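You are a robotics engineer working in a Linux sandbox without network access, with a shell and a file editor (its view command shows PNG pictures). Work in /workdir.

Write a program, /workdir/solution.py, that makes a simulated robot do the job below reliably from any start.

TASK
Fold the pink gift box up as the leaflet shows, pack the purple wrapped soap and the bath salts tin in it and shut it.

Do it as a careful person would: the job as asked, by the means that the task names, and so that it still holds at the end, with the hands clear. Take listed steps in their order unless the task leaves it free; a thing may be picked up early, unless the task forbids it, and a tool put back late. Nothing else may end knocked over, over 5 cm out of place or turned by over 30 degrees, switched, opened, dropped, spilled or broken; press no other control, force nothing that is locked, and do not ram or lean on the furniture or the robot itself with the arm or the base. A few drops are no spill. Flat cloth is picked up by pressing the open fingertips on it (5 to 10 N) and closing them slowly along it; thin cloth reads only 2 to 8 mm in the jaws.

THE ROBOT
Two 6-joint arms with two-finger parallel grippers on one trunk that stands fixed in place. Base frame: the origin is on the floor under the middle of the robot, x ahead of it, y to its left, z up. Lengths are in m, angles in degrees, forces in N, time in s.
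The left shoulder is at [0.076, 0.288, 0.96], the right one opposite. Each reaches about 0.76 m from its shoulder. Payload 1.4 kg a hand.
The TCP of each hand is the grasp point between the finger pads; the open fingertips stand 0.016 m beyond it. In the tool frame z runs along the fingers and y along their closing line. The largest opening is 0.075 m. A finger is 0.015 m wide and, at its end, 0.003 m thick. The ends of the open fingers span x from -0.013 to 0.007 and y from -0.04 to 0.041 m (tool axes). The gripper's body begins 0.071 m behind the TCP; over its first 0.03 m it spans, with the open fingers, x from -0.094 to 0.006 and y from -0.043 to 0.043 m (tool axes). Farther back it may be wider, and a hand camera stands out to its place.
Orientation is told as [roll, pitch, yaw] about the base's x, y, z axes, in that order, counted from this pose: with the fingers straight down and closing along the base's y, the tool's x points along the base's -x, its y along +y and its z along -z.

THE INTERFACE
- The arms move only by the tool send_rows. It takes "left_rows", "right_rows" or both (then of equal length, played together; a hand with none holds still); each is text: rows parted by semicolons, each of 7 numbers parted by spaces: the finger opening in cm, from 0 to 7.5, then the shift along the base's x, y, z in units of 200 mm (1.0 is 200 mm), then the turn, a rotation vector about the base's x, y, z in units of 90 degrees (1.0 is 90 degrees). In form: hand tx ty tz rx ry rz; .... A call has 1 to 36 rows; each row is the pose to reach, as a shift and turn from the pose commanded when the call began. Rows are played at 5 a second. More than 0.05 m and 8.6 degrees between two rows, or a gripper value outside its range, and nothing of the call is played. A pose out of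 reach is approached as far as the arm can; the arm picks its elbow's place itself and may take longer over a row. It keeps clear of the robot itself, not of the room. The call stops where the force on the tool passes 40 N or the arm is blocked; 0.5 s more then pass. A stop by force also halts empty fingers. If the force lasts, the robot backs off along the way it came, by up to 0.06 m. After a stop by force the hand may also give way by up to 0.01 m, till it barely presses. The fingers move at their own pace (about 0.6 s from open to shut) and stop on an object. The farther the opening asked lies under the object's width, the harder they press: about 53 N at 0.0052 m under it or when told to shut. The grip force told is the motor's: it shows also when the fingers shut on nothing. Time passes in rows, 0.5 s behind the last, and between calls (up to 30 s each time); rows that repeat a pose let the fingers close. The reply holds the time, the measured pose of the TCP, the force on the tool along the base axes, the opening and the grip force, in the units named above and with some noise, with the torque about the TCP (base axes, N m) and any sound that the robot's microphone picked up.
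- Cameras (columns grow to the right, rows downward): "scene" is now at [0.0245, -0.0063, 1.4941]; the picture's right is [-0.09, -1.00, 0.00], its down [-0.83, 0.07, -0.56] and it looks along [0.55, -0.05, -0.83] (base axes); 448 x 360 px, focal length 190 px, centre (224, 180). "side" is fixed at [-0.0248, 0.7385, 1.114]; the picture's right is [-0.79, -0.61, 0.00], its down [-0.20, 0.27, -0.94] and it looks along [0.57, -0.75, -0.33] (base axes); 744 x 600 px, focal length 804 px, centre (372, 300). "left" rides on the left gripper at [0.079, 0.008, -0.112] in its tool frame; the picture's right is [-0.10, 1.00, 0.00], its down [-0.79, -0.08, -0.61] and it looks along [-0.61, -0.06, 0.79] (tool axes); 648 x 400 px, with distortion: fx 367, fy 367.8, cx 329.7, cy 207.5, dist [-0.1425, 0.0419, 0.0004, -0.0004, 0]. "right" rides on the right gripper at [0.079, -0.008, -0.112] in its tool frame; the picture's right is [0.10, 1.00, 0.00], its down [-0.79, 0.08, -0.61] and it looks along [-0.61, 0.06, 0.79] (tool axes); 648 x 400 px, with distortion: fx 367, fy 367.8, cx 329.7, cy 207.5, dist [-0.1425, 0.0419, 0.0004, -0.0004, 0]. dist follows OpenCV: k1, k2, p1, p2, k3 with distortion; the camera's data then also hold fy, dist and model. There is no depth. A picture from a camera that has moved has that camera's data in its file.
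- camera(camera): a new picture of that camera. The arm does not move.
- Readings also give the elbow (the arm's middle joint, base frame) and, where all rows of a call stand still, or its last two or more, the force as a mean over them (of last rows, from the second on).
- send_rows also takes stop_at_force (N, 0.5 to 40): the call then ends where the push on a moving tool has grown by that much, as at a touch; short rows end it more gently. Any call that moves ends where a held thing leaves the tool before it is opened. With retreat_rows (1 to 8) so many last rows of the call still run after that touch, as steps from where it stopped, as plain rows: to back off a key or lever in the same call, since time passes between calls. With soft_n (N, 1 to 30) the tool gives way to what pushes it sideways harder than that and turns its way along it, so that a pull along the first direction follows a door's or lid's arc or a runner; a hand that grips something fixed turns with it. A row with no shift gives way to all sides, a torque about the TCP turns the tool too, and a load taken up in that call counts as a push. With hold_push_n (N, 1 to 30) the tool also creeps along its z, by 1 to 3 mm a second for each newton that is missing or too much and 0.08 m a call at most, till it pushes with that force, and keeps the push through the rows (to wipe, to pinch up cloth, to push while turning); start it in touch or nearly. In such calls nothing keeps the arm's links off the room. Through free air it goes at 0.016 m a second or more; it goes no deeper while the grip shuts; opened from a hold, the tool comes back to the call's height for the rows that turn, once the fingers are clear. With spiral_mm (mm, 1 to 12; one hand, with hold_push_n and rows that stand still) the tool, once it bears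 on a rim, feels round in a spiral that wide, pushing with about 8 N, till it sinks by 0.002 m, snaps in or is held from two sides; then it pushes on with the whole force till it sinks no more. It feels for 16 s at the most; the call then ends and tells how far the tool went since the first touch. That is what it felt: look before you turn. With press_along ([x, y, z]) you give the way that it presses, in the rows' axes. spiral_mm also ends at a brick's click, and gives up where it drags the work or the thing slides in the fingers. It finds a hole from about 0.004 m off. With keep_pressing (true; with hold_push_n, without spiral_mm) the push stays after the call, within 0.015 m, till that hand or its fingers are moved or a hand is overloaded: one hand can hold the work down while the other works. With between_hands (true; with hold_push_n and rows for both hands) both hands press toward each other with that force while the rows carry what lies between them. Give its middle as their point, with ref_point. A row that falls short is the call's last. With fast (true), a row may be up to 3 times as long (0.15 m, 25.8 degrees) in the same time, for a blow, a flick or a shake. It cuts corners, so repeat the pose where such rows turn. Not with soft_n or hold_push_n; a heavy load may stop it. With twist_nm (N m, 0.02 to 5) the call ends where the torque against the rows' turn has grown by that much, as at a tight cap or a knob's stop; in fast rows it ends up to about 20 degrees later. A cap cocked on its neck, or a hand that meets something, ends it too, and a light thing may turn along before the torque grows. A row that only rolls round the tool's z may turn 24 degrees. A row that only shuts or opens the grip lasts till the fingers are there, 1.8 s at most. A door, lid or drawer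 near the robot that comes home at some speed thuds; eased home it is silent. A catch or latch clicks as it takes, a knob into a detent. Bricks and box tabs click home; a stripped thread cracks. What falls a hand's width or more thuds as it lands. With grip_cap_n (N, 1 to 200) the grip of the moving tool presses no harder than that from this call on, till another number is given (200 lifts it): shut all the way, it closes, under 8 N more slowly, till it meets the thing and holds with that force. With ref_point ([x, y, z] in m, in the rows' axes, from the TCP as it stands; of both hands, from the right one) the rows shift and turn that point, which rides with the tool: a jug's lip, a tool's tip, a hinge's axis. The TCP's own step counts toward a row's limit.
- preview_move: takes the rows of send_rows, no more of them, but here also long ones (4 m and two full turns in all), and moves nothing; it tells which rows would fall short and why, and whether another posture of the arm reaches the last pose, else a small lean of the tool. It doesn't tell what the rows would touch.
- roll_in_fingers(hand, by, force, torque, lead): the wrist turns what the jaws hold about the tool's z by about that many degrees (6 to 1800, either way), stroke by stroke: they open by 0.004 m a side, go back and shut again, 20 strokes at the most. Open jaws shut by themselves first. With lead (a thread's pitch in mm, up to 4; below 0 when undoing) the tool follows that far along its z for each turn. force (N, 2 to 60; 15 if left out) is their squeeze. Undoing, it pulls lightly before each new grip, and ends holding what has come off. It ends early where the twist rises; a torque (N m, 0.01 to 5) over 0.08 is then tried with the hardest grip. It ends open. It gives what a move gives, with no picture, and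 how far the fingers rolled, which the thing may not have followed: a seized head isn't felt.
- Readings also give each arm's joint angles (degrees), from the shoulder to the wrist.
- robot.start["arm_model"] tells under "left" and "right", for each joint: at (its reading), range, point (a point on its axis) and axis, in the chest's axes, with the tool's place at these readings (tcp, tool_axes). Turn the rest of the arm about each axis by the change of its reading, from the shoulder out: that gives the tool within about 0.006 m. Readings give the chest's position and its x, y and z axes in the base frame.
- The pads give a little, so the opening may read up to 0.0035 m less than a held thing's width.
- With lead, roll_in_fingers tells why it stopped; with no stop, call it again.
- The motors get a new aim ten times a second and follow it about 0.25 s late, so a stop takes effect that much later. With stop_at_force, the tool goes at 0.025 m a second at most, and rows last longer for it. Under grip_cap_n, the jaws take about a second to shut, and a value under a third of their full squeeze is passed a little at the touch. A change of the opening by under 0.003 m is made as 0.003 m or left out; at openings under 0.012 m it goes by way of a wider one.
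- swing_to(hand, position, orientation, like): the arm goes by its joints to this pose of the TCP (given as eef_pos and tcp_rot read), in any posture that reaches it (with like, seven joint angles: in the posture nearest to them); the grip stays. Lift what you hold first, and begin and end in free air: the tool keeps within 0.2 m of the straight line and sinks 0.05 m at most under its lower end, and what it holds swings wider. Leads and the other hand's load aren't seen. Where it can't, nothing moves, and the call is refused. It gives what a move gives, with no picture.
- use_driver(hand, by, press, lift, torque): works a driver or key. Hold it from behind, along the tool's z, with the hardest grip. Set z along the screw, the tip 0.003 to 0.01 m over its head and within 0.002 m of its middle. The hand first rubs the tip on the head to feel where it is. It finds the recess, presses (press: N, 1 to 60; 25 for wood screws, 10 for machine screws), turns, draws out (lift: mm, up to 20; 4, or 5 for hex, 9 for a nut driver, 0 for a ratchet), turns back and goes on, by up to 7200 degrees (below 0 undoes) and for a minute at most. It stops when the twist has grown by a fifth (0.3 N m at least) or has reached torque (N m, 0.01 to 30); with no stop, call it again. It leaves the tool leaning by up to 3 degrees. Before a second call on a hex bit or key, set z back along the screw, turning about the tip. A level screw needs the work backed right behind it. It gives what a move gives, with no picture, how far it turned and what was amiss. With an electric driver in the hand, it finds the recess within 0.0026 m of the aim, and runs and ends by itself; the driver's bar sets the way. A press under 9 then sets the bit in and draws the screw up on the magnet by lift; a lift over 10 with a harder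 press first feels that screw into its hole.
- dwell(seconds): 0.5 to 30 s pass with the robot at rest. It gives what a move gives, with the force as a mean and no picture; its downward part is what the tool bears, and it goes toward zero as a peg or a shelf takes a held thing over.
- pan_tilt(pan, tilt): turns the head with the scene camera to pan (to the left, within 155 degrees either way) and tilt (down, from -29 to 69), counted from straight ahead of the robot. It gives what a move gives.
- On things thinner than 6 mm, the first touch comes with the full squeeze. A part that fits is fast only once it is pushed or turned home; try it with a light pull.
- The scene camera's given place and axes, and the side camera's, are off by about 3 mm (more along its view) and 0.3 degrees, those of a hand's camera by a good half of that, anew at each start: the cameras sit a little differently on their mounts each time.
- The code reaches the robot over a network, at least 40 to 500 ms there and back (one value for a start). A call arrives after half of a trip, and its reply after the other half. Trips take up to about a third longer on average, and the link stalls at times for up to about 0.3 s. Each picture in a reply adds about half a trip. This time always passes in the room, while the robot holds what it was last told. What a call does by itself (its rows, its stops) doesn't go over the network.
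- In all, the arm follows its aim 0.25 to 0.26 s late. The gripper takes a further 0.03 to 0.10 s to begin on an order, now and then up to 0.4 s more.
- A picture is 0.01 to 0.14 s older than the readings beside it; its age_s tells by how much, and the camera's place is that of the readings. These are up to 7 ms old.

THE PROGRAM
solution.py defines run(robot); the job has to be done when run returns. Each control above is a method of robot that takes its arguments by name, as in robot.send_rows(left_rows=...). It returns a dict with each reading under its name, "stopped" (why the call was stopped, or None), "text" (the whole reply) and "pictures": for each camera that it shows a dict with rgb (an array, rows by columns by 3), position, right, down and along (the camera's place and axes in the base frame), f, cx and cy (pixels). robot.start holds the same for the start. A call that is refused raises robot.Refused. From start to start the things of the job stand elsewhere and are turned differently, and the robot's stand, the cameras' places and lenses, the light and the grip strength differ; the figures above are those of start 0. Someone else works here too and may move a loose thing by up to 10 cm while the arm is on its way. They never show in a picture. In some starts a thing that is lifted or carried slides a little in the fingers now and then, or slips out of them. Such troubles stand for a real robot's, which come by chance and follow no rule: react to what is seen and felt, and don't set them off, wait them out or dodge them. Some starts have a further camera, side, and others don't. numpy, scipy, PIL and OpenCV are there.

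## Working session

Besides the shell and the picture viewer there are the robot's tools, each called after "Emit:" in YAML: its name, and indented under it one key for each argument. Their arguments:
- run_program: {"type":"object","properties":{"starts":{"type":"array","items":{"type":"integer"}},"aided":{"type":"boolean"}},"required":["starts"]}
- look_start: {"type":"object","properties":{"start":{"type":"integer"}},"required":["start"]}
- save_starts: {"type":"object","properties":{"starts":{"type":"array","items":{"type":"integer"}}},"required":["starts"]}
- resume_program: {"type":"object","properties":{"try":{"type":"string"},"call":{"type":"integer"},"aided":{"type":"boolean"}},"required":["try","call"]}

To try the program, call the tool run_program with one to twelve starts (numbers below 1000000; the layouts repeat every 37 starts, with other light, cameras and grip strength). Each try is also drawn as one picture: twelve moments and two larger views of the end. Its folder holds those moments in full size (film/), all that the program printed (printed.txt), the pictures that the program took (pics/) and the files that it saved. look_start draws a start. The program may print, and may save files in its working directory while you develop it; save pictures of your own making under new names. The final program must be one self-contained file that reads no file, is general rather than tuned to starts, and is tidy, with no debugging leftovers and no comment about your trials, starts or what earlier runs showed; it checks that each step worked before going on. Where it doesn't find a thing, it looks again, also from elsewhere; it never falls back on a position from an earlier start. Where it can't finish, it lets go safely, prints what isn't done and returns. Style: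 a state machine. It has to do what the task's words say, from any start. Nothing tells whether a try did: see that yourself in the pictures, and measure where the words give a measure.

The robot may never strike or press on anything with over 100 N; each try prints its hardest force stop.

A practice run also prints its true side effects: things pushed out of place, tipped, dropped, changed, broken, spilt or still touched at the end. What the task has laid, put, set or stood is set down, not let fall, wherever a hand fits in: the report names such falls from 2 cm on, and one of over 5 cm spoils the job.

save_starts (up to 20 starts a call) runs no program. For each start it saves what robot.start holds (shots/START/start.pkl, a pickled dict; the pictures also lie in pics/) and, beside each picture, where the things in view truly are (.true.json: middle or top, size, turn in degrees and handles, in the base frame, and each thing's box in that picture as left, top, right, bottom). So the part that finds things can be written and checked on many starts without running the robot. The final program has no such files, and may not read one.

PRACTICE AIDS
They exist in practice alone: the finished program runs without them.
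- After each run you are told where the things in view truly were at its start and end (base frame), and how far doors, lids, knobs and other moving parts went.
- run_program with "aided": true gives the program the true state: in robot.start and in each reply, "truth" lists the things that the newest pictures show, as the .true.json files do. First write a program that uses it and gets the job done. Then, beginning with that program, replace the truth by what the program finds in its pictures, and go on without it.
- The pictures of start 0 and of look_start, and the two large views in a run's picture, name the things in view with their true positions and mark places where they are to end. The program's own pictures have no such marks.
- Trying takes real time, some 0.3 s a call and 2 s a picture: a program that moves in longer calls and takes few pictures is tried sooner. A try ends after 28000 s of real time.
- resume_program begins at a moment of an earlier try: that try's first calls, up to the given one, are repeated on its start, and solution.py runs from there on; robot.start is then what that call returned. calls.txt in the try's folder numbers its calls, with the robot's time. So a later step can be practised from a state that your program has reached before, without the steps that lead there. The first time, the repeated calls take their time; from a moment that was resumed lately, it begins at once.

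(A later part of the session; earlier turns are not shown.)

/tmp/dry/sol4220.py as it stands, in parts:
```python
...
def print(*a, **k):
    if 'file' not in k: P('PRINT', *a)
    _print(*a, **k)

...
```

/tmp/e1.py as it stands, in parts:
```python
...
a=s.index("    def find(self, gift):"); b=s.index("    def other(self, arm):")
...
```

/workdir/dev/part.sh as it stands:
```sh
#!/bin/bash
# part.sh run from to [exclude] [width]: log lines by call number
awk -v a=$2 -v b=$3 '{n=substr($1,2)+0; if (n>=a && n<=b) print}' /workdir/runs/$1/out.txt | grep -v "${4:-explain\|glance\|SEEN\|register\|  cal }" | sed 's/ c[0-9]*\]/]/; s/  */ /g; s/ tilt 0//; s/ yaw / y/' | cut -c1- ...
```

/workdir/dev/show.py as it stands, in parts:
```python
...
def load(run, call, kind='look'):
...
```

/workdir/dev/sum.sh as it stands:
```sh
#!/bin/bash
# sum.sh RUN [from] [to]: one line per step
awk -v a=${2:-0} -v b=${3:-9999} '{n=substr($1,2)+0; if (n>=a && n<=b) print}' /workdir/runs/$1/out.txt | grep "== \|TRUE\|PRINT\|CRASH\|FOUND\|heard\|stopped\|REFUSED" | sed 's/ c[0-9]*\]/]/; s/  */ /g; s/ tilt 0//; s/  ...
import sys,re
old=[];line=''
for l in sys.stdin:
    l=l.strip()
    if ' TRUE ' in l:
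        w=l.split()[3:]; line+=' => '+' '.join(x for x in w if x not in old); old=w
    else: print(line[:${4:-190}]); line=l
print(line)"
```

```bash
cd /workdir; cat src/40_motion.py src/50_planner.py
```

```text
# ---------------------------------------------------------------- moving the arms

HOME = {hand: frame(DOWN, (0.30, y, 0.95)) for hand, y in zip(HANDS, (0.42, -0.42))}

# A point of a move: the tool's pose, the opening (m) and the force (N) to push with. None keeps what was.
Key = collections.namedtuple('Key', 'pose opening push', defaults=(None, None, None))


def camera_pose(picture):
    return frame(square([picture['right'], picture['down'], picture['along']]), picture['position'])


def backed(pose, distance):
    return pose @ shift(-EZ * distance)


def raised(pose, height):
    return shift(EZ * height) @ pose


def tip_gap(A, B):
    return gap(A @ shift(TIP), B @ shift(TIP))


def steps_in(change, step, turn_step):
    return max(np.linalg.norm(change[:3]) / step, np.degrees(np.linalg.norm(change[3:])) / turn_step)


def between(a, b, t):
    """The key that lies at t on the fingertips' straight way from a to b."""
    d = tip_gap(b.pose, a.pose) * t
    return Key(shift(d[:3]) @ about(apply(a.pose, TIP), d[3:]) @ a.pose, b.opening, a.push + (b.push - a.push) * t)


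class Arm:
    """One arm: its calibration, and what it has been told."""

    def __init__(self, rig, hand):
        start = rig.reading
        self.rig, self.hand = rig, hand
        self.nominal = self.chain = Chain(start['arm_model'][hand], np.array(start['chest position']))
        self.calibrated, self.misses = None, 0
        self.mount = self.lens = inv(self.read()) @ camera_pose(start['pictures'][hand])
        self.sight = View(start['pictures'][hand], self.mount)
        self.hide(self.sight, 0.04, np.eye(4))
        # In the tool frame: the point that pushes, and the block that the hand carries.
        self.contact, self.load = TIP, None
        # The pose that the robot was last told, and whether that is known only roughly.
        self.commanded, self.adrift = self.read(), True
        self.stop()

    def stop(self):
        """Takes the place where the arm is for its aim."""
        self.goal, self.opening, self.push, self.lag = self.joints(), min(self.width(), 0.075), NONE, np.zeros(6)

    def read(self):
        return frame(from_rpy(self.rig.reading[self.hand + '_tcp_rot']), self.rig.reading[self.hand + '_eef_pos'])

    def width(self):
        return max(self.rig.reading[self.hand + '_grip_width'], 0)

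    def grip(self):
        return self.rig.reading[self.hand + '_grip_force']

    def joints(self):
        return self.nominal.solve([self.read()])[0][0]

    def pose(self):
        return self.chain.poses(self.joints())[0]

    def aim(self):
        return self.chain.poses(self.goal)[0]

    def miss(self):
        """From where the point of contact is to where it should be."""
        return apply(self.aim(), self.contact) - apply(self.pose(), self.contact)

    def go(self, *keys, **options):
        self.rig.move({self: keys}, **options)

    def swing(self, pose):
        """Goes to a pose in free air, after which the robot's command is known exactly."""
        joints = self.chain.solve([pose])[0][0]
        target = self.nominal.poses(joints)[0]
        self.rig.call('swing_to', hand=self.hand, position=target[:3, 3].tolist(),
                      orientation=to_rpy(target[:3, :3]).tolist(), like=np.insert(np.degrees(joints), 2, 0).tolist())
        self.commanded, self.goal, self.lag, self.adrift = target, joints, np.zeros(6), False

    def withdraw(self):
        """Opens the fingers a little, and backs them out and up as far as the arm can follow."""
        here, opening = self.read(), min(self.width() + 0.015, 0.075)
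        keys = [Key(raised(backed(here, 0.05 * t), 0.04 * t * t), opening, NONE) for t in np.r_[0, 0, 0, np.linspace(0, 1, 8)]]
        with contextlib.suppress(Setback):
            self.rig.play({self: keys}, False, {'grip_cap_n': 200})
        self.stop()

    def settle(self, tries=2, within=0.0008):
        """Leans each joint against its friction till the tool is at its aim."""
        for _ in range(tries):
            if np.linalg.norm(self.miss()) < within:
                break
            joints = self.joints()
            error, lead = self.goal - joints, self.nominal.solve([self.commanded])[0][0] - joints
            size = np.where(error * lead > 0, np.clip(np.abs(lead), 0.6 * LAG, 2 * LAG), 0.8 * LAG)
            self.lag = np.where(np.abs(error) > np.radians(0.04), np.sign(error) * size, 0.5 * lead)
            self.go(Key())

    def lead(self, joints, key):
        """By how much the joints must be sent on to push as a key says, or as hard as the robot lets them."""
        (lead,), (far,) = self.chain.yields(joints, key.push, self.contact)
        return lead * min(1, MOST_LEAD / far)

    def commands(self, keys):
        """What to tell the robot so that the tool passes these keys and pushes as they say."""
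        path, short = self.chain.solve([key.pose for key in keys])
        beyond = np.abs(np.clip(path, self.chain.low, self.chain.high) - path)
        if short.max() > 0.015 or beyond.max() > 0.2 or np.abs(np.diff(np.r_[[self.goal], path], axis=0)).max() > 0.7:
            raise Setback(f'the {self.hand} arm cannot follow')
        leads = []
        for joints, key in zip(path, keys):
            change = joints - self.goal
            self.lag = np.where(np.abs(change) > 1e-4, np.clip(self.lag + 3 * change, -LAG, LAG), self.lag)
            self.goal, self.opening, self.push = joints, key.opening, key.push
            leads.append(self.lag + (self.lead(joints, key) if key.push.any() else 0))
        poses = self.nominal.poses(np.clip(path + leads, self.chain.low + 0.03, self.chain.high - 0.03))
        return [Key(pose, key.opening, NONE) for pose, key in zip(poses, keys)]

    def hide(self, view, opening, tool):
        for part in hand_parts(round(opening, 3))[:3]:
            view.hide(apply(tool, part))

    def hide_whole(self, view):
        joints = self.joints()
        for part in hand_parts(round(self.width(), 3)):
            view.hide(apply(self.pose(), part), 8)
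        places = [apply(T[0], p) for T, p in zip(self.chain.links(joints), self.chain.point)]
        ball = np.r_[np.eye(3), -np.eye(3)] * 0.05
        for a, b in zip(places[1:], places[2:]):
            view.hide(np.r_[a + ball, b + ball], 2)

    def picture(self):
        picture = self.rig.call('camera', camera=self.hand)['pictures'][self.hand]
        joints = self.nominal.solve([camera_pose(picture) @ inv(self.mount)])[0][0]
        tool = self.chain.poses(joints)[0]
        view = View(picture, tool @ self.lens)
        view.joints = joints
        self.hide(view, self.width(), tool)
        view.hide(SHELF.grid(12))
        self.rig.arms[OTHER[self.hand]].hide_whole(view)
        return view


class Rig:
    """The robot, with its newest readings and a count of the clicks that it has heard."""

    def __init__(self, robot):
        self.robot, self.reading, self.clicks = robot, robot.start, 0
        self.arms = {hand: Arm(self, hand) for hand in HANDS}

    def call(self, name, **arguments):
        try:
            reply = getattr(self.robot, name)(**arguments)
        except self.robot.Refused as refusal:
            raise Setback(f'{name} was refused: {refusal}') from None
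        if 'left_eef_pos' in reply:
            self.reading = reply
        self.clicks += ' '.join(re.findall('heard:.*', reply['text'])).count('click')
        return reply

    def wait(self, seconds):
        self.call('dwell', seconds=seconds)

    def picture(self):
        picture = self.call('camera', camera='scene')['pictures']['scene']
        view = View(picture, camera_pose(picture))
        for arm in self.arms.values():
            arm.hide_whole(view)
        return view

    def move(self, keys, step=0.03, turn_step=6.0, hold=0, carrying=False, **options):
        """Takes one or both arms through their keys, in rows of at most step (m) and turn_step (degrees)."""
        now = {arm: Key(arm.aim(), arm.opening, arm.push) for arm in keys}
        paths = {arm: [] for arm in keys}
        for stage in zip(*keys.values()):
            stage = [key if isinstance(key, Key) else Key(key) for key in stage]
            then = {arm: Key(*(old if new is None else new for old, new in zip(now[arm], key)))
                    for arm, key in zip(keys, stage)}
            count = int(max(max(steps_in(tip_gap(then[arm].pose, now[arm].pose), step, turn_step),
                                np.linalg.norm(then[arm].push - now[arm].push) / 3) for arm in keys)) + 1
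            for arm in keys:
                paths[arm] += [between(now[arm], then[arm], (i + 1) / count) for i in range(count)]
            now = then
        try:
            self.play({arm: arm.commands(path + path[-1:] * hold) for arm, path in paths.items()}, carrying, options)
        except Setback:
            for arm in keys:
                arm.stop()
            raise

    def play(self, commands, carrying, options):
        queue = collections.deque(zip(*commands.values()))
        while queue:
            rows, last = [], [Key(arm.commanded, None, NONE) for arm in commands]
            while queue and len(rows) < 36:
                if max(steps_in(gap(b.pose, a.pose), 0.049, 8.5) for a, b in zip(last, queue[0])) > 1:
                    queue.appendleft([between(a, b, 0.5) for a, b in zip(last, queue[0])])
                else:
                    last = queue.popleft()
                    rows.append(last)
            text = {}
            for arm, column in zip(commands, zip(*rows)):
                numbers = [(np.clip(key.opening * 100, 0, 7.5), *gap(key.pose, arm.commanded) / np.repeat([0.2, np.pi / 2], 3))
                           for key in column]
                text[arm.hand + '_rows'] = '; '.join(' '.join(f'{x:.5f}' for x in row) for row in numbers)
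            reply = self.call('send_rows', **text, **options)
            stopped = reply['stopped']
            for arm, key in zip(commands, last):
                arm.commanded = key.pose
                arm.adrift |= 'out of reach' in reply['text']
            if stopped:
                self.resume(commands)
                if carrying or 'left the tool' not in stopped:
                    raise Setback(stopped.split(';')[0])
                queue.extendleft(rows[max(int(re.search(r'row (\d+)', stopped)[1]) - 1, 0):][::-1])

    def resume(self, moving):
        """A stop makes both arms forget their commands. One that was only holding is given its own back."""
        holding = {arm: [Key(arm.commanded, arm.opening, NONE)] * 2 for arm in self.arms.values() if arm not in moving and arm.push.any()}
        for arm in self.arms.values():
            arm.commanded, arm.adrift = arm.read(), True
        if holding:
            self.play(holding, False, {})
# ---------------------------------------------------------------- planning
# "Room" is a clearance on a common scale: 1 where it is ample, 0 where none is left.

# The cost of having no way at all: for the step in hand, and for a later one, before which the box can still be moved.
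DEAREST = 9, 2


def shortfall(room):
    """What it costs to have only this much room."""
    return np.where(room > 0, np.maximum(1 - room, 0) ** 2 + 0.03 * np.maximum(2.5 - room, 0), np.inf)


def card_room(box, poses, opening, touch=(), skip=()):
    """Per pose, the room between the hand and the card. The fingertips may meet the panels in touch."""
    def need(z, touched):
        return np.where(touched, np.interp(z, (-0.06, -0.015, 0), (0.005, -0.002, -0.008)), np.interp(z, (-0.06, 0), (0.007, 0.002)))

    keep, touched = (np.isin(RIM.panel, [PANELS.index(name) for name in names]) for names in (set(PANELS) - set(skip), touch))
    local = (box.rim[keep] - poses[:, None, :3, 3]) @ poses[:, :3, :3]
    spare = (hand_distance(local, opening) - HALF_CARD * MM - need(local[..., 2], touched[keep])).min(1)
    hand = np.vstack(hand_parts(round(opening, 3)))
    points = apply(poses, hand)
    for name in {'base', 'back wall', 'lid', 'front wall', *SIDES} - set(skip):
        spare = np.minimum(spare, (box.block(name).distance(points) - need(hand[:, 2], name in touch)).min(1))
    return spare / 0.006


class Ways:
    """The ways in which a hand might do its part, cheapest first.

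    trace gives an option's tool poses, one for each of boxes; with no boxes, these poses do not move with the box. It also
    sets the option's cost, and may set its support (one or two points that must have the table under them), its void (two
    that must not), its errand (poses elsewhere, which shun must keep clear of) and the hand that it is for.
    press is a force (N) that the hand should be able to exert.
    """

    def __init__(self, options, trace, boxes, opening, touch=(), skip=(), ignore=(), press=NONE, shun=None):
        poses, room = np.array([trace(option) for option in options]), np.full(len(options), 9.0)
        for k, box in enumerate(boxes):
            left = room > 0
            if left.any():
                room[left] = np.minimum(room[left], card_room(box, poses[left, k], opening, touch, skip))
        cost = shortfall(room) + np.array([option.cost for option in options])
        order = np.argsort(cost)[:np.isfinite(cost).sum()]
        self.options, self.poses, self.cost = [options[i] for i in order], poses[order], cost[order]
        self.opening, self.ignore, self.press, self.shun, self.still = opening, ignore, press, shun, not boxes
        self.hands = np.array([getattr(option, 'hand', '') for option in self.options])
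        self.support, self.void = (np.reshape([np.broadcast_to(getattr(option, name, anywhere), (2, 3)) for option in self.options], (-1, 2, 3))
                                   for name, anywhere in (('support', 2 * EX), ('void', -2 * EX)))


class Shape:
    """An arm in one posture, as an obstacle to the other."""

    def __init__(self, arm, joints, opening):
        (points,), radii = arm.chain.body(joints, round(opening, 3))
        self.hand, self.centres, self.radii = cKDTree(points[radii == 0]), points[radii > 0], radii[radii > 0]

    def room(self, arm, joints, opening):
        points, radii = arm.chain.body(joints, round(opening, 3))
        to_arm = (np.linalg.norm(points[:, :, None] - self.centres, axis=-1) - self.radii).min(-1)
        return ((np.minimum(self.hand.query(points, distance_upper_bound=0.15)[0], to_arm) - radii).min(1) - 0.014) / 0.02


class Planner:
    """Knows the furniture. Picks the ways to work, the places for the box and the paths through free air."""
    CORE = patch((-0.04, 0.04), (-0.03, 0.085))

    def __init__(self, rig, table, leaflet, tray):
        self.arms, self.random = rig.arms, np.random.default_rng(0)
        self.edge, self.table = table, Block(table, (0, -2, -0.06), (2, 2, 0))
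        slope = leaflet @ frame(turn(EY * np.arctan2(LEAFLET.back, LEAFLET.height)))
        self.things = {'leaflet': Block(slope, (0, -LEAFLET.width / 2, -0.1),
                                        (0.2, LEAFLET.width / 2, np.hypot(LEAFLET.back, LEAFLET.height))),
                       'tray': Block(tray, (*-TRAY / 2, 0), (*TRAY / 2, 0.026)),
                       # A nook with a basket on its roof stands on the table's far left corner.
                       'roof': Block(table, (0.37, leaflet[1, 3], 0.29), (1, 1, 0.6)),
                       'wall': Block(table, (0.41, leaflet[1, 3] + 0.56, 0), (1, 1, 0.6))}

    def inland(self, points):
        return apply(inv(self.edge), points)[..., 0]

    def clearance(self, arm, joints, opening, touching=True, ignore=()):
        """Per posture, the room between an arm and the robot and the furniture. Touching fingers may meet the table."""
        points, radii = arm.chain.body(joints, round(opening, 3))
        fingers = np.r_[np.vstack(hand_parts(round(opening, 3)))[:, 2] > -0.045, np.zeros((radii > 0).sum(), bool)]
        from_column = np.linalg.norm(points[:, :-6, :2] - arm.chain.point[0, :2], axis=-1) - radii[:-6]
        rooms = [(from_column - 0.1) / 0.03, (self.table.distance(points) - radii - 0.003 + fingers * touching) / 0.012]
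        rooms += [(block.distance(points) - radii - 0.005) / 0.02
                  for block in (TRUNK, SHELF, *(self.things[name] for name in self.things if name not in ignore))]
        return np.min([room.min(1) for room in rooms], 0)

    def picks(self, ways, arm, moved):
        """The best of the ways for one arm, were the box moved by this much."""
        footing = np.minimum(self.inland(apply(moved, ways.support)) - 0.008, -0.004 - self.inland(apply(moved, ways.void))).min(1) / 0.008
        left = np.flatnonzero((footing > 0) & (ways.hands != OTHER[arm.hand]))
        if not len(left):
            return []
        poses = ways.poses[left] if ways.still else moved @ ways.poses[left]
        joints, ease = (v.reshape(*poses.shape[:2], -1) for v in arm.chain.ease(poses.reshape(-1, 4, 4)))
        room = np.where(np.abs(np.diff(joints, axis=1)).max((1, 2), initial=0) < 1.8, ease.min((1, 2)), -1)
        cost = ways.cost[left] + shortfall(footing[left] + 0.2)
        order = np.argsort(cost + shortfall(room))[:min((room > 0).sum(), 24)]
        if not len(order):
            return []
        clear = self.clearance(arm, joints[order].reshape(-1, 6), ways.opening, True, ways.ignore).reshape(len(order), -1)
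        cost = cost[order] + shortfall(np.minimum(room[order], clear.min(1)))
        if ways.shun:
            errands = inv(moved) @ np.concatenate([ways.options[i].errand for i in left[order]])
            cost += shortfall(card_room(ways.shun, errands, ways.opening).reshape(len(order), -1).min(1))
        if ways.press.any():
            far = arm.chain.yields(joints[order].reshape(-1, 6), moved[:3, :3] @ ways.press, TIP)[1].reshape(len(order), -1)
            cost += 0.6 * np.maximum(far[:, 1:].mean(1) / MOST_LEAD - 0.7, 0)
        return [SimpleNamespace(**{**vars(ways.options[left[i]]), 'cost': c}, arm=arm, poses=poses[i], joints=joints[i])
                for c, i in sorted(zip(cost, order)) if np.isfinite(c)]

    def best(self, roles, moved=np.eye(4), bound=np.inf):
        """Cost and picks for a worker alone, or for a worker and a holder that keep clear of each other."""
        best = bound, None
        for hand, arm in self.arms.items():
            workers = self.picks(roles[0], arm, moved)
            if not workers or workers[0].cost >= best[0]:
                continue
            if len(roles) == 1:
                best = workers[0].cost, workers[:1]
                continue
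            for holder in self.picks(roles[1], self.arms[OTHER[hand]], moved):
                rivals = [worker for worker in workers[:10] if worker.cost + holder.cost < best[0]]
                if rivals:
                    room = Shape(holder.arm, holder.joints[-1], roles[1].opening).room(
                        arm, np.concatenate([worker.joints for worker in rivals]), roles[0].opening)
                    cost = shortfall(room.reshape(len(rivals), -1).min(1)) + [holder.cost + worker.cost for worker in rivals]
                    if cost.min() < best[0]:
                        best = cost.min(), [rivals[cost.argmin()], holder]
        return best if best[1] else (np.inf, None)

    def stations(self, box):
        """A grid of moves of the box, the cell that leaves it be, and how much room it has in each cell."""
        x, y, yaw = *box.place[:2, 3], heading(box.place)
        dx, dy = np.arange(-15, 16) * 0.02, np.arange(-14, 15) * 0.04
        dx = dx[(dx == 0) | (np.abs(self.inland(box.place[:3, 3]) + dx - 0.15) < 0.14)]
        dy = dy[(dy == 0) | (np.abs(y + dy - 0.08) < 0.28)]
        moves = np.array([[[lying(x + a, y + b, yaw + c) @ inv(box.place) for c in range(0, 360, 15)] for b in dy] for a in dx])
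        here, flat = (np.abs(dx).argmin(), np.abs(dy).argmin(), 0), moves.reshape(-1, 4, 4)
        points = apply(flat, box.rim[::2])
        room = np.min([block.distance(points).min(1) for block in (TRUNK, SHELF, *self.things.values())], 0) / 0.02 - 0.3
        room = np.minimum(room, self.inland(apply(flat @ box.place, self.CORE)).min(1) / 0.01).reshape(moves.shape[:3])
        return moves, here, np.where(room >= min(room[here], 0), np.maximum(room, 0.05), -1)

    def carries(self, grips, moves, here, fit):
        """Per cell, the cost of getting the box there; and a function that gives the first leg of that way."""
        cells, links, turning = np.arange(fit.size).reshape(fit.shape), [], any(o.side for o in grips.options)
        free, holds = np.flatnonzero(fit > 0), list(itertools.product(self.arms.values(), range(len(grips.options))))
        steps = [d for d in itertools.product((-1, 0, 1), repeat=3) if d > (0, 0, 0) and (turning or not d[2])]
        nearby = [np.roll(np.pad(cells, [(1, 1), (1, 1), (0, 0)], constant_values=-1), d, (0, 1, 2))[1:-1, 1:-1].ravel() for d in steps]
        for n, (arm, i) in enumerate(holds, 1):
            joints, room, moved = np.zeros((fit.size + 1, 6)), np.full(fit.size + 1, -1.0), moves.reshape(-1, 4, 4)[free]
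            joints[free], room[free] = arm.chain.ease(moved @ grips.poses[i, -1])
            room[free] = np.minimum(room[free], np.maximum(self.inland(apply(moved, grips.support[i])).min(1) / 0.01, 0.4))
            near = np.flatnonzero(room > 0.3)
            if len(near):
                room[near] = np.minimum(room[near], self.clearance(arm, joints[near], grips.opening))
            near = np.flatnonzero(room > 0.3)
            links.append((near, near + n * fit.size, 0.06 + (grips.cost[i] + shortfall(room[near])) / 6))
            for d, others in zip(steps, nearby):
                a = near[(room[others[near]] > 0.3) & (np.abs(joints[near] - joints[others[near]]).max(1) < 0.6)]
                tight = shortfall(np.minimum(fit.flat[a], fit.flat[others[a]]))
                links.append((a + n * fit.size, others[a] + n * fit.size, 0.006 * np.linalg.norm(d) + 0.1 * tight))
        size = fit.size * (len(holds) + 1)
        starts, ends, lengths = map(np.concatenate, zip(*links or [(free[:0],) * 3]))
        cost, before = dijkstra(coo_matrix((lengths, (starts, ends)), (size, size)), False, cells[here], True)

        def first_leg(cell):
            nodes = [cell]
            while before[nodes[0]] >= 0:
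                nodes.insert(0, before[nodes[0]])
            leg = list(itertools.takewhile(lambda node: node >= fit.size, nodes[1:]))
            arm, i = holds[leg[0] // fit.size - 1]
            return SimpleNamespace(**vars(grips.options[i]), arm=arm, moves=[moves.reshape(-1, 4, 4)[node % fit.size] for node in leg])

        return cost[:fit.size], first_leg

    def station(self, box, wishes, grips, bound):
        """The wish that costs least once the box is moved for it, and the first leg of that move; or Nones if none is under bound."""
        moves, here, fit = self.stations(box)
        way_there, first_leg = self.carries(grips, moves, here, fit)
        way_there = np.where(way_there > 0, way_there + 0.3 * shortfall(fit.ravel()), np.inf)
        floors, best = [[min(sum(ways.cost.min(initial=9) for ways in roles) + 0.05, most) for roles, most in zip(wish.plans, DEAREST)]
                        for wish in wishes], None
        for cell in np.argsort(way_there):
            hopes = [way_there[cell] + wish.wear + sum(floor) for wish, floor in zip(wishes, floors)]
            if min(hopes) + 0.15 >= bound:
                break
            for wish, floor, total in zip(wishes, floors, hopes):
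                for roles, least, most in zip(wish.plans, floor, DEAREST):
                    if total < bound:
                        total += min(self.best(roles, moves.reshape(-1, 4, 4)[cell], bound - total + least)[0], most) - least
                if total < bound:
                    bound, best = total, (wish, cell)
        return (best[0], first_leg(best[1])) if best else (None, None)

    def free_room(self, arm, joints, opening, boxes):
        """Per posture, the room of an arm that should touch nothing, in whichever of these states the box is."""
        poses, other = arm.chain.poses(joints), self.arms[OTHER[arm.hand]]
        (solved, ease), (points, radii) = arm.chain.ease(poses), arm.chain.body(joints, round(opening, 3))
        rooms = [np.where(np.abs(solved - joints).max(1) < 0.01, ease + 0.5, -1), self.clearance(arm, joints, opening, False),
                 Shape(other, other.goal, other.opening).room(arm, joints, opening)]
        for box in boxes:
            blocks = [box.block(name) for name in PANELS]
            rooms += [card_room(box, poses, opening) / 2.5]
            rooms += [(block.distance(points[:, radii > 0]) - radii[radii > 0]).min(1) / 0.015 for block in blocks]
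            if arm.load is not None:
                rooms += [arm.load.distance((box.rim - poses[:, None, :3, 3]) @ poses[:, :3, :3]).min(1) / 0.008]
                rooms += [block.distance(apply(poses, arm.load.grid(3))).min(1) / 0.008 for block in (*blocks, *self.things.values())]
        return np.min(rooms, 0)

    def path(self, arm, pose, opening, boxes):
        """Postures along a way through free air to a pose. It may be tight only near an end that is."""
        start, (end, home) = arm.goal, arm.chain.solve([pose, HOME[arm.hand]])[0]
        at_ends = self.free_room(arm, np.array([start, end]), opening, boxes) - 0.05

        def routes():
            yield ()
            for a, b in ((0.035, 0), (0.04, 0.04), (0.08, 0.08), (0.02, 0.1), (0.1, 0.02), (0.14, 0.14)):
                yield arm.chain.solve([raised(arm.aim(), a), raised(pose, b)])[0]
            for a, b in ((0.05, 0.05), (0.12, 0.05), (0.05, 0.12)):
                yield arm.chain.solve([backed(arm.aim(), a), backed(pose, b)])[0]
            for _ in range(120):
                via = start + np.sort(self.random.random(2))[:, None] * (end - start)
                via[:, :5] += (home - via)[:, :5] * self.random.uniform(0, 0.8)
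                yield via + self.random.normal((0, -0.15, -0.1, 0, 0, 0), 0.15, (2, 6))

        def judged(via, fineness):
            path = np.concatenate([np.linspace(a, b, fineness * (int(np.abs(b - a) @ [10, 10, 10, 5, 5, 4]) + 2) + 1)[1:]
                                   for a, b in zip([start, *via], [*via, end])])
            far = np.linalg.norm(arm.chain.poses(path)[:, None, :3, 3] - [arm.aim()[:3, 3], pose[:3, 3]], axis=-1)
            room = self.free_room(arm, path, opening, boxes)
            return SimpleNamespace(path=path[fineness - 1::fineness], room=room.min(),
                                   spare=(room - np.minimum((at_ends + 6 * far).min(1), 1)).min())

        best = None
        for via in routes():
            if not best or judged(via, 1).spare > best.spare + 0.03:
                best = max(filter(None, (best, judged(via, 4))), key=lambda route: route.spare)
            if best.spare > -0.05:
                break
        if best.room < min(at_ends.min() - 0.4, 0):
            raise Setback(f'no clear way for the {arm.hand} arm')
        return best.path
```

```bash
cd /workdir; python3 - <<'E'
import cv2,glob,numpy as np
r='runs/098_start34/'
fs=['my_0547_right.jpg','my_0556_right.jpg','my_0563_right.jpg','my_0575_right.jpg','my_0580_right.jpg','my_0614_right.jpg']
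im=[cv2.imread(r+f) for f in fs]
for f,i in zip(fs,im): cv2.putText(i,f,(5,20),0,0.6,(0,0,255),2)
cv2.imwrite('view/a.png',np.vstack([np.hstack(im[:2]),np.hstack(im[2:4]),np.hstack(im[4:])]))
E
dev/part.sh 098_start34 604 632 explain | head -40
```

```text
[607 t1878] SEEN 370,82,721 y-150.4 fw=90 wt=86 iw=93 bw=39 lid=-2 flap=58 rs=89 rfe=90 rbe=91 rw=91 ls=89 lfe=90 lbe=92 lw=100
[607 t1878] TRUE 367,81,721 y-150.0 fw=90 wt=84 iw=96 bw=37 flap=62 rs=89 rfe=90 rbe=90 rw=92 ls=89 lfe=90 lbe=90 lw=97
[607 t1878] == WORK pack the purple wrapped soap right roll=0 lean=12 cant=12 cost=1.55 hand=right half=1 end=-90
[611 t1904] glance n 75/79 share 0.95 score 3437 missed [] view [ 1.2 -1.9 -1.9 -0.1 -0.2 -0.2] box -1,1
[615 t1917] do:92 r miss 1,1,1 w68 F 6,0,0 
[616 t1918] sett:806 r miss 2,0,4 w68 F -5,-1,1 
[617 t1919] sett:806 r miss 2,1,5 w68 F -5,-1,0 
[618 t1922] do:94 r miss 2,0,5 w53 F -2,-2,1 
[619 t1923] do:98 r miss 3,2,7 w53 F -2,0,-1 
[623 t1944] do:102 r miss 2,0,0 w52 F 0,0,2 
[624 t1945] do:103 r miss 2,-1,1 w52 p 0,0,-2 F 1,0,5 
[625 t1946] do:109 r miss 3,1,2 w62 F 0,0,1 
[626 t1948] do:110 r miss 1,2,3 w62 F 0,0,-2 
[628 t1954] SEEN 370,82,721 y-150.3 fw=90 wt=86 iw=93 bw=39 lid=-2 flap=59 rs=89 rfe=90 rbe=90 rw=91 ls=89 lfe=90 lbe=91 lw=100
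[628 t1954] TRUE 367,81,721 y-150.0 fw=90 wt=84 iw=96 bw=37 flap=62 rs=89 rfe=90 rbe=90 rw=92 ls=89 lfe=90 lbe=90 lw=97
[630 t1956] FOUND purple wrapped soap 349,61,743 -60 packed | true [('348,61,733', 120.0)]
[630 t1956] == CARRY for pack the bath salts tin left side=left side flip=-1 tilt=-0.00 y=-0.00 cost=0.00 -> 390,202,721 y179.7 fw
```

View /workdir/view/a.png

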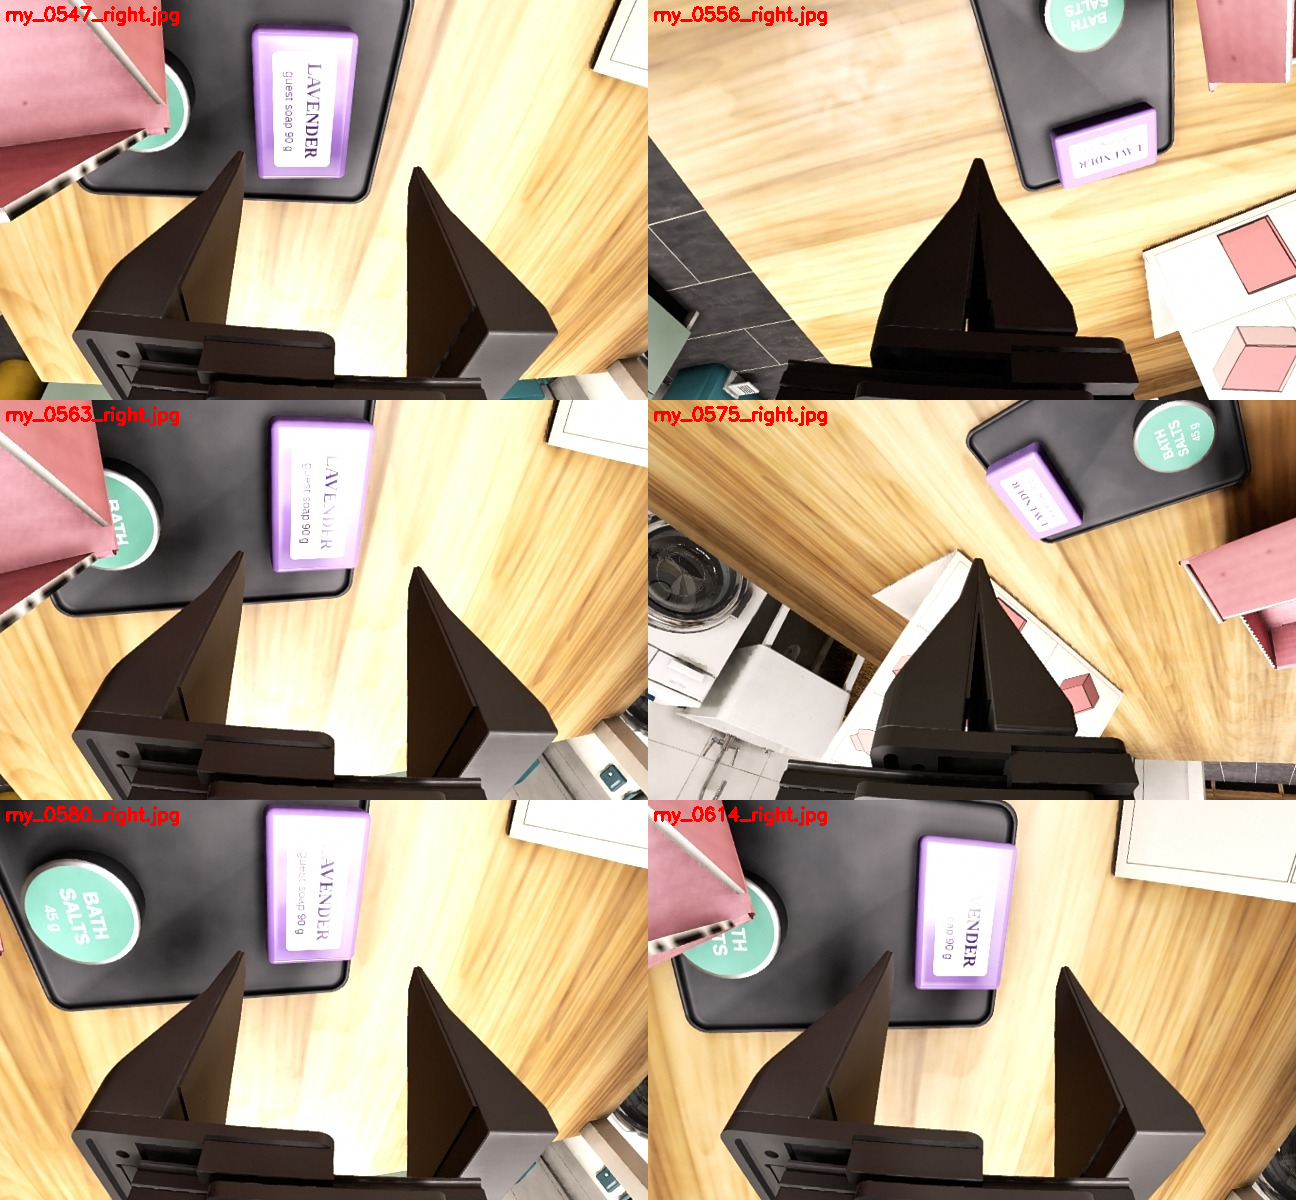

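```bash
cd /workdir; python3 - <<'E'
import pickle,glob,numpy as np
old=None
for f in sorted(glob.glob('runs/098_start1/v_*.pkl'))[:140]:
    t=pickle.load(open(f,'rb'))['truth']
    s=[(k[:6],np.round(np.array(t[k]['centre'])*1000).astype(int).tolist()) for k in ('black soap tray','purple wrapped soap','bath salts tin') if k in t]
    if s!=old: print(f.split('/')[-1],s)
    old=s
E
grep SURVEY runs/098_start1/out.txt | cut -c1-400; dev/sum.sh 098_start1 0 385 | cut -c1-170
```

```text
v_0006_reg.pkl [('black ', [463, -194, 724]), ('purple', [505, -186, 734]), ('bath s', [421, -202, 734])]
v_0084_look.pkl [('black ', [463, -194, 724]), ('purple', [529, -405, 734]), ('bath s', [443, -414, 734])]
v_0087_reg.pkl [('black ', [486, -410, 724]), ('purple', [529, -405, 734]), ('bath s', [443, -414, 734])]
[4 t4 c1] SURVEY 469,248,721 yaw 168.8  | true 469,245,721 yaw 168.0 tilt 0  | edge 261,16 {'leaflet': '756,104,757', 'tray': '500,335,733', 'roof': '943,576,1165', 'wall': '961,856,1020'}
 => 469,245,721 y168.0
[22 t66]  right side left f1 t0 y=36 d2.80 m28 c0.70 => 468,246,722 y169.0 rs=17
[32 t106]  right side left f1 t0 y=36 d2.80 m36 c0.26 => 471,245,722 rs=33
[44 t138]  right side left f1 t0 y=36 d0 m28 c0.64 => 472,245,722 rs=44
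[53 t172]  right side left f1 t0 y=36 d0 m28 c0.64 => 472,244,722 rs=66
[62 t204]  right side left f1 t0 y=36 d0 m20 c0.19 => 473,244,722 y170.0 rs=81
[72 t246] == CARRY for left side left right side f-1 t20 y=0 c0.10 -> 372,-72,721 y20.2 rs= => 376,-69,722 y20.0
[84 t299]  left side right f1 t0 y=-12 d8 m28 c0.15
[102 t365]  left side right f1 t0 y=-12 d8 m28 c0.16 => 377,-69,722 ls=21
[114 t402]  left side right f1 t0 y=12 d0 m36 c0.30 => 382,-67,722 rs=80 ls=30
[127 t440]  left side right f1 t0 y=12 d0 m36 c0.48 => ls=49
[138 t475]  left side right f1 t0 y=12 d0 m28 c0.13 => ls=80
[147 t516]  left front ear right f1 t-95 y=-3 c0.11 | left right side f-1 t20 y=20 c0.10 => 384,-68,722 ls=78 lfe=63
[165 t579] == CARRY for right front ear right right side f1 t-20 y=0 c0.10 -> 338,-107,721 y-39.2 r => 342,-108,722 y-40.0 rs=77
[177 t624]  right front ear right f1 t85 y=3 c0 | left left side f-1 t-20 y=-20 c0.15 => 342,-110,722 rfe=62 ls=77
[196 t692] == CARRY for left back ear right right side f1 t0 y=0 c0 -> 380,-148,721 y-24.6 r => 381,-146,722 y-25.0 rs=76
[207 t728]  left back ear left f-1 t85 y=3 c0.42 | right right side f1 t0 y=-25 c0.03 => 379,-145,722 y-24.0 lbe=89
[224 t786] == CARRY for right back ear right right side f1 t0 y=0 c0 -> 338,-65,721 y5.9 rs=7 => 336,-63,722 y5.0
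[235 t818] == CARRY for right back ear left right side f-1 t20 y=0 c0.10 -> 355,137,721 y35.6 rs= => 354,131,722 y35.0 rs=75
[245 t851]  right back ear left f-1 t-85 y=-3 c0.08 | right left side f1 t20 y=25 c0.17 => 351,130,722 rs=74 rbe=87 lfe=61
[264 t922] == CARRY for roll the front wall in left right side f-1 t0 y=0 c0 -> 391,52,721 y35.7 rs=7 => 394,51,722
[274 t963]  roll the front wall in right f1 t-30 y=-30 c0.73 | left right side f-1 t20 y=20 c0.10
[294 t1013] stopped: stopped in row 4 (right hand): the held thing left the tool; the commanded pose is now the => 388,54,722 fw=90 wt=70 iw=108 rs=88 rfe=90 ls=88 lfe=90
[316 t1097]  click the front wall home left f1 t0 y=0 c0.04
[328 t1153] ['heard: click, click'] => 386,60,722 wt=80 iw=99 rs=89 ls=89 lbe=88
[345 t1188]  back wall up right c0.25 | left c0.52 => 375,76,771 tilt 44 bw=44 rbe=90 lbe=90
[362 t1259] == CARRY for left wing left right side f-1 t-1.87 y=0 c0.01 -> 382,-77,771 y5.1 base => 382,-78,771 y5.0 43 bw=43
[373 t1297]  left wing left f1 t-15 y=-12 d8 m20 c0.22 => 382,-78,770 lw=21
[385 t1334]  left wing left f1 t-15 y=0 d0 m36 c0.20
```

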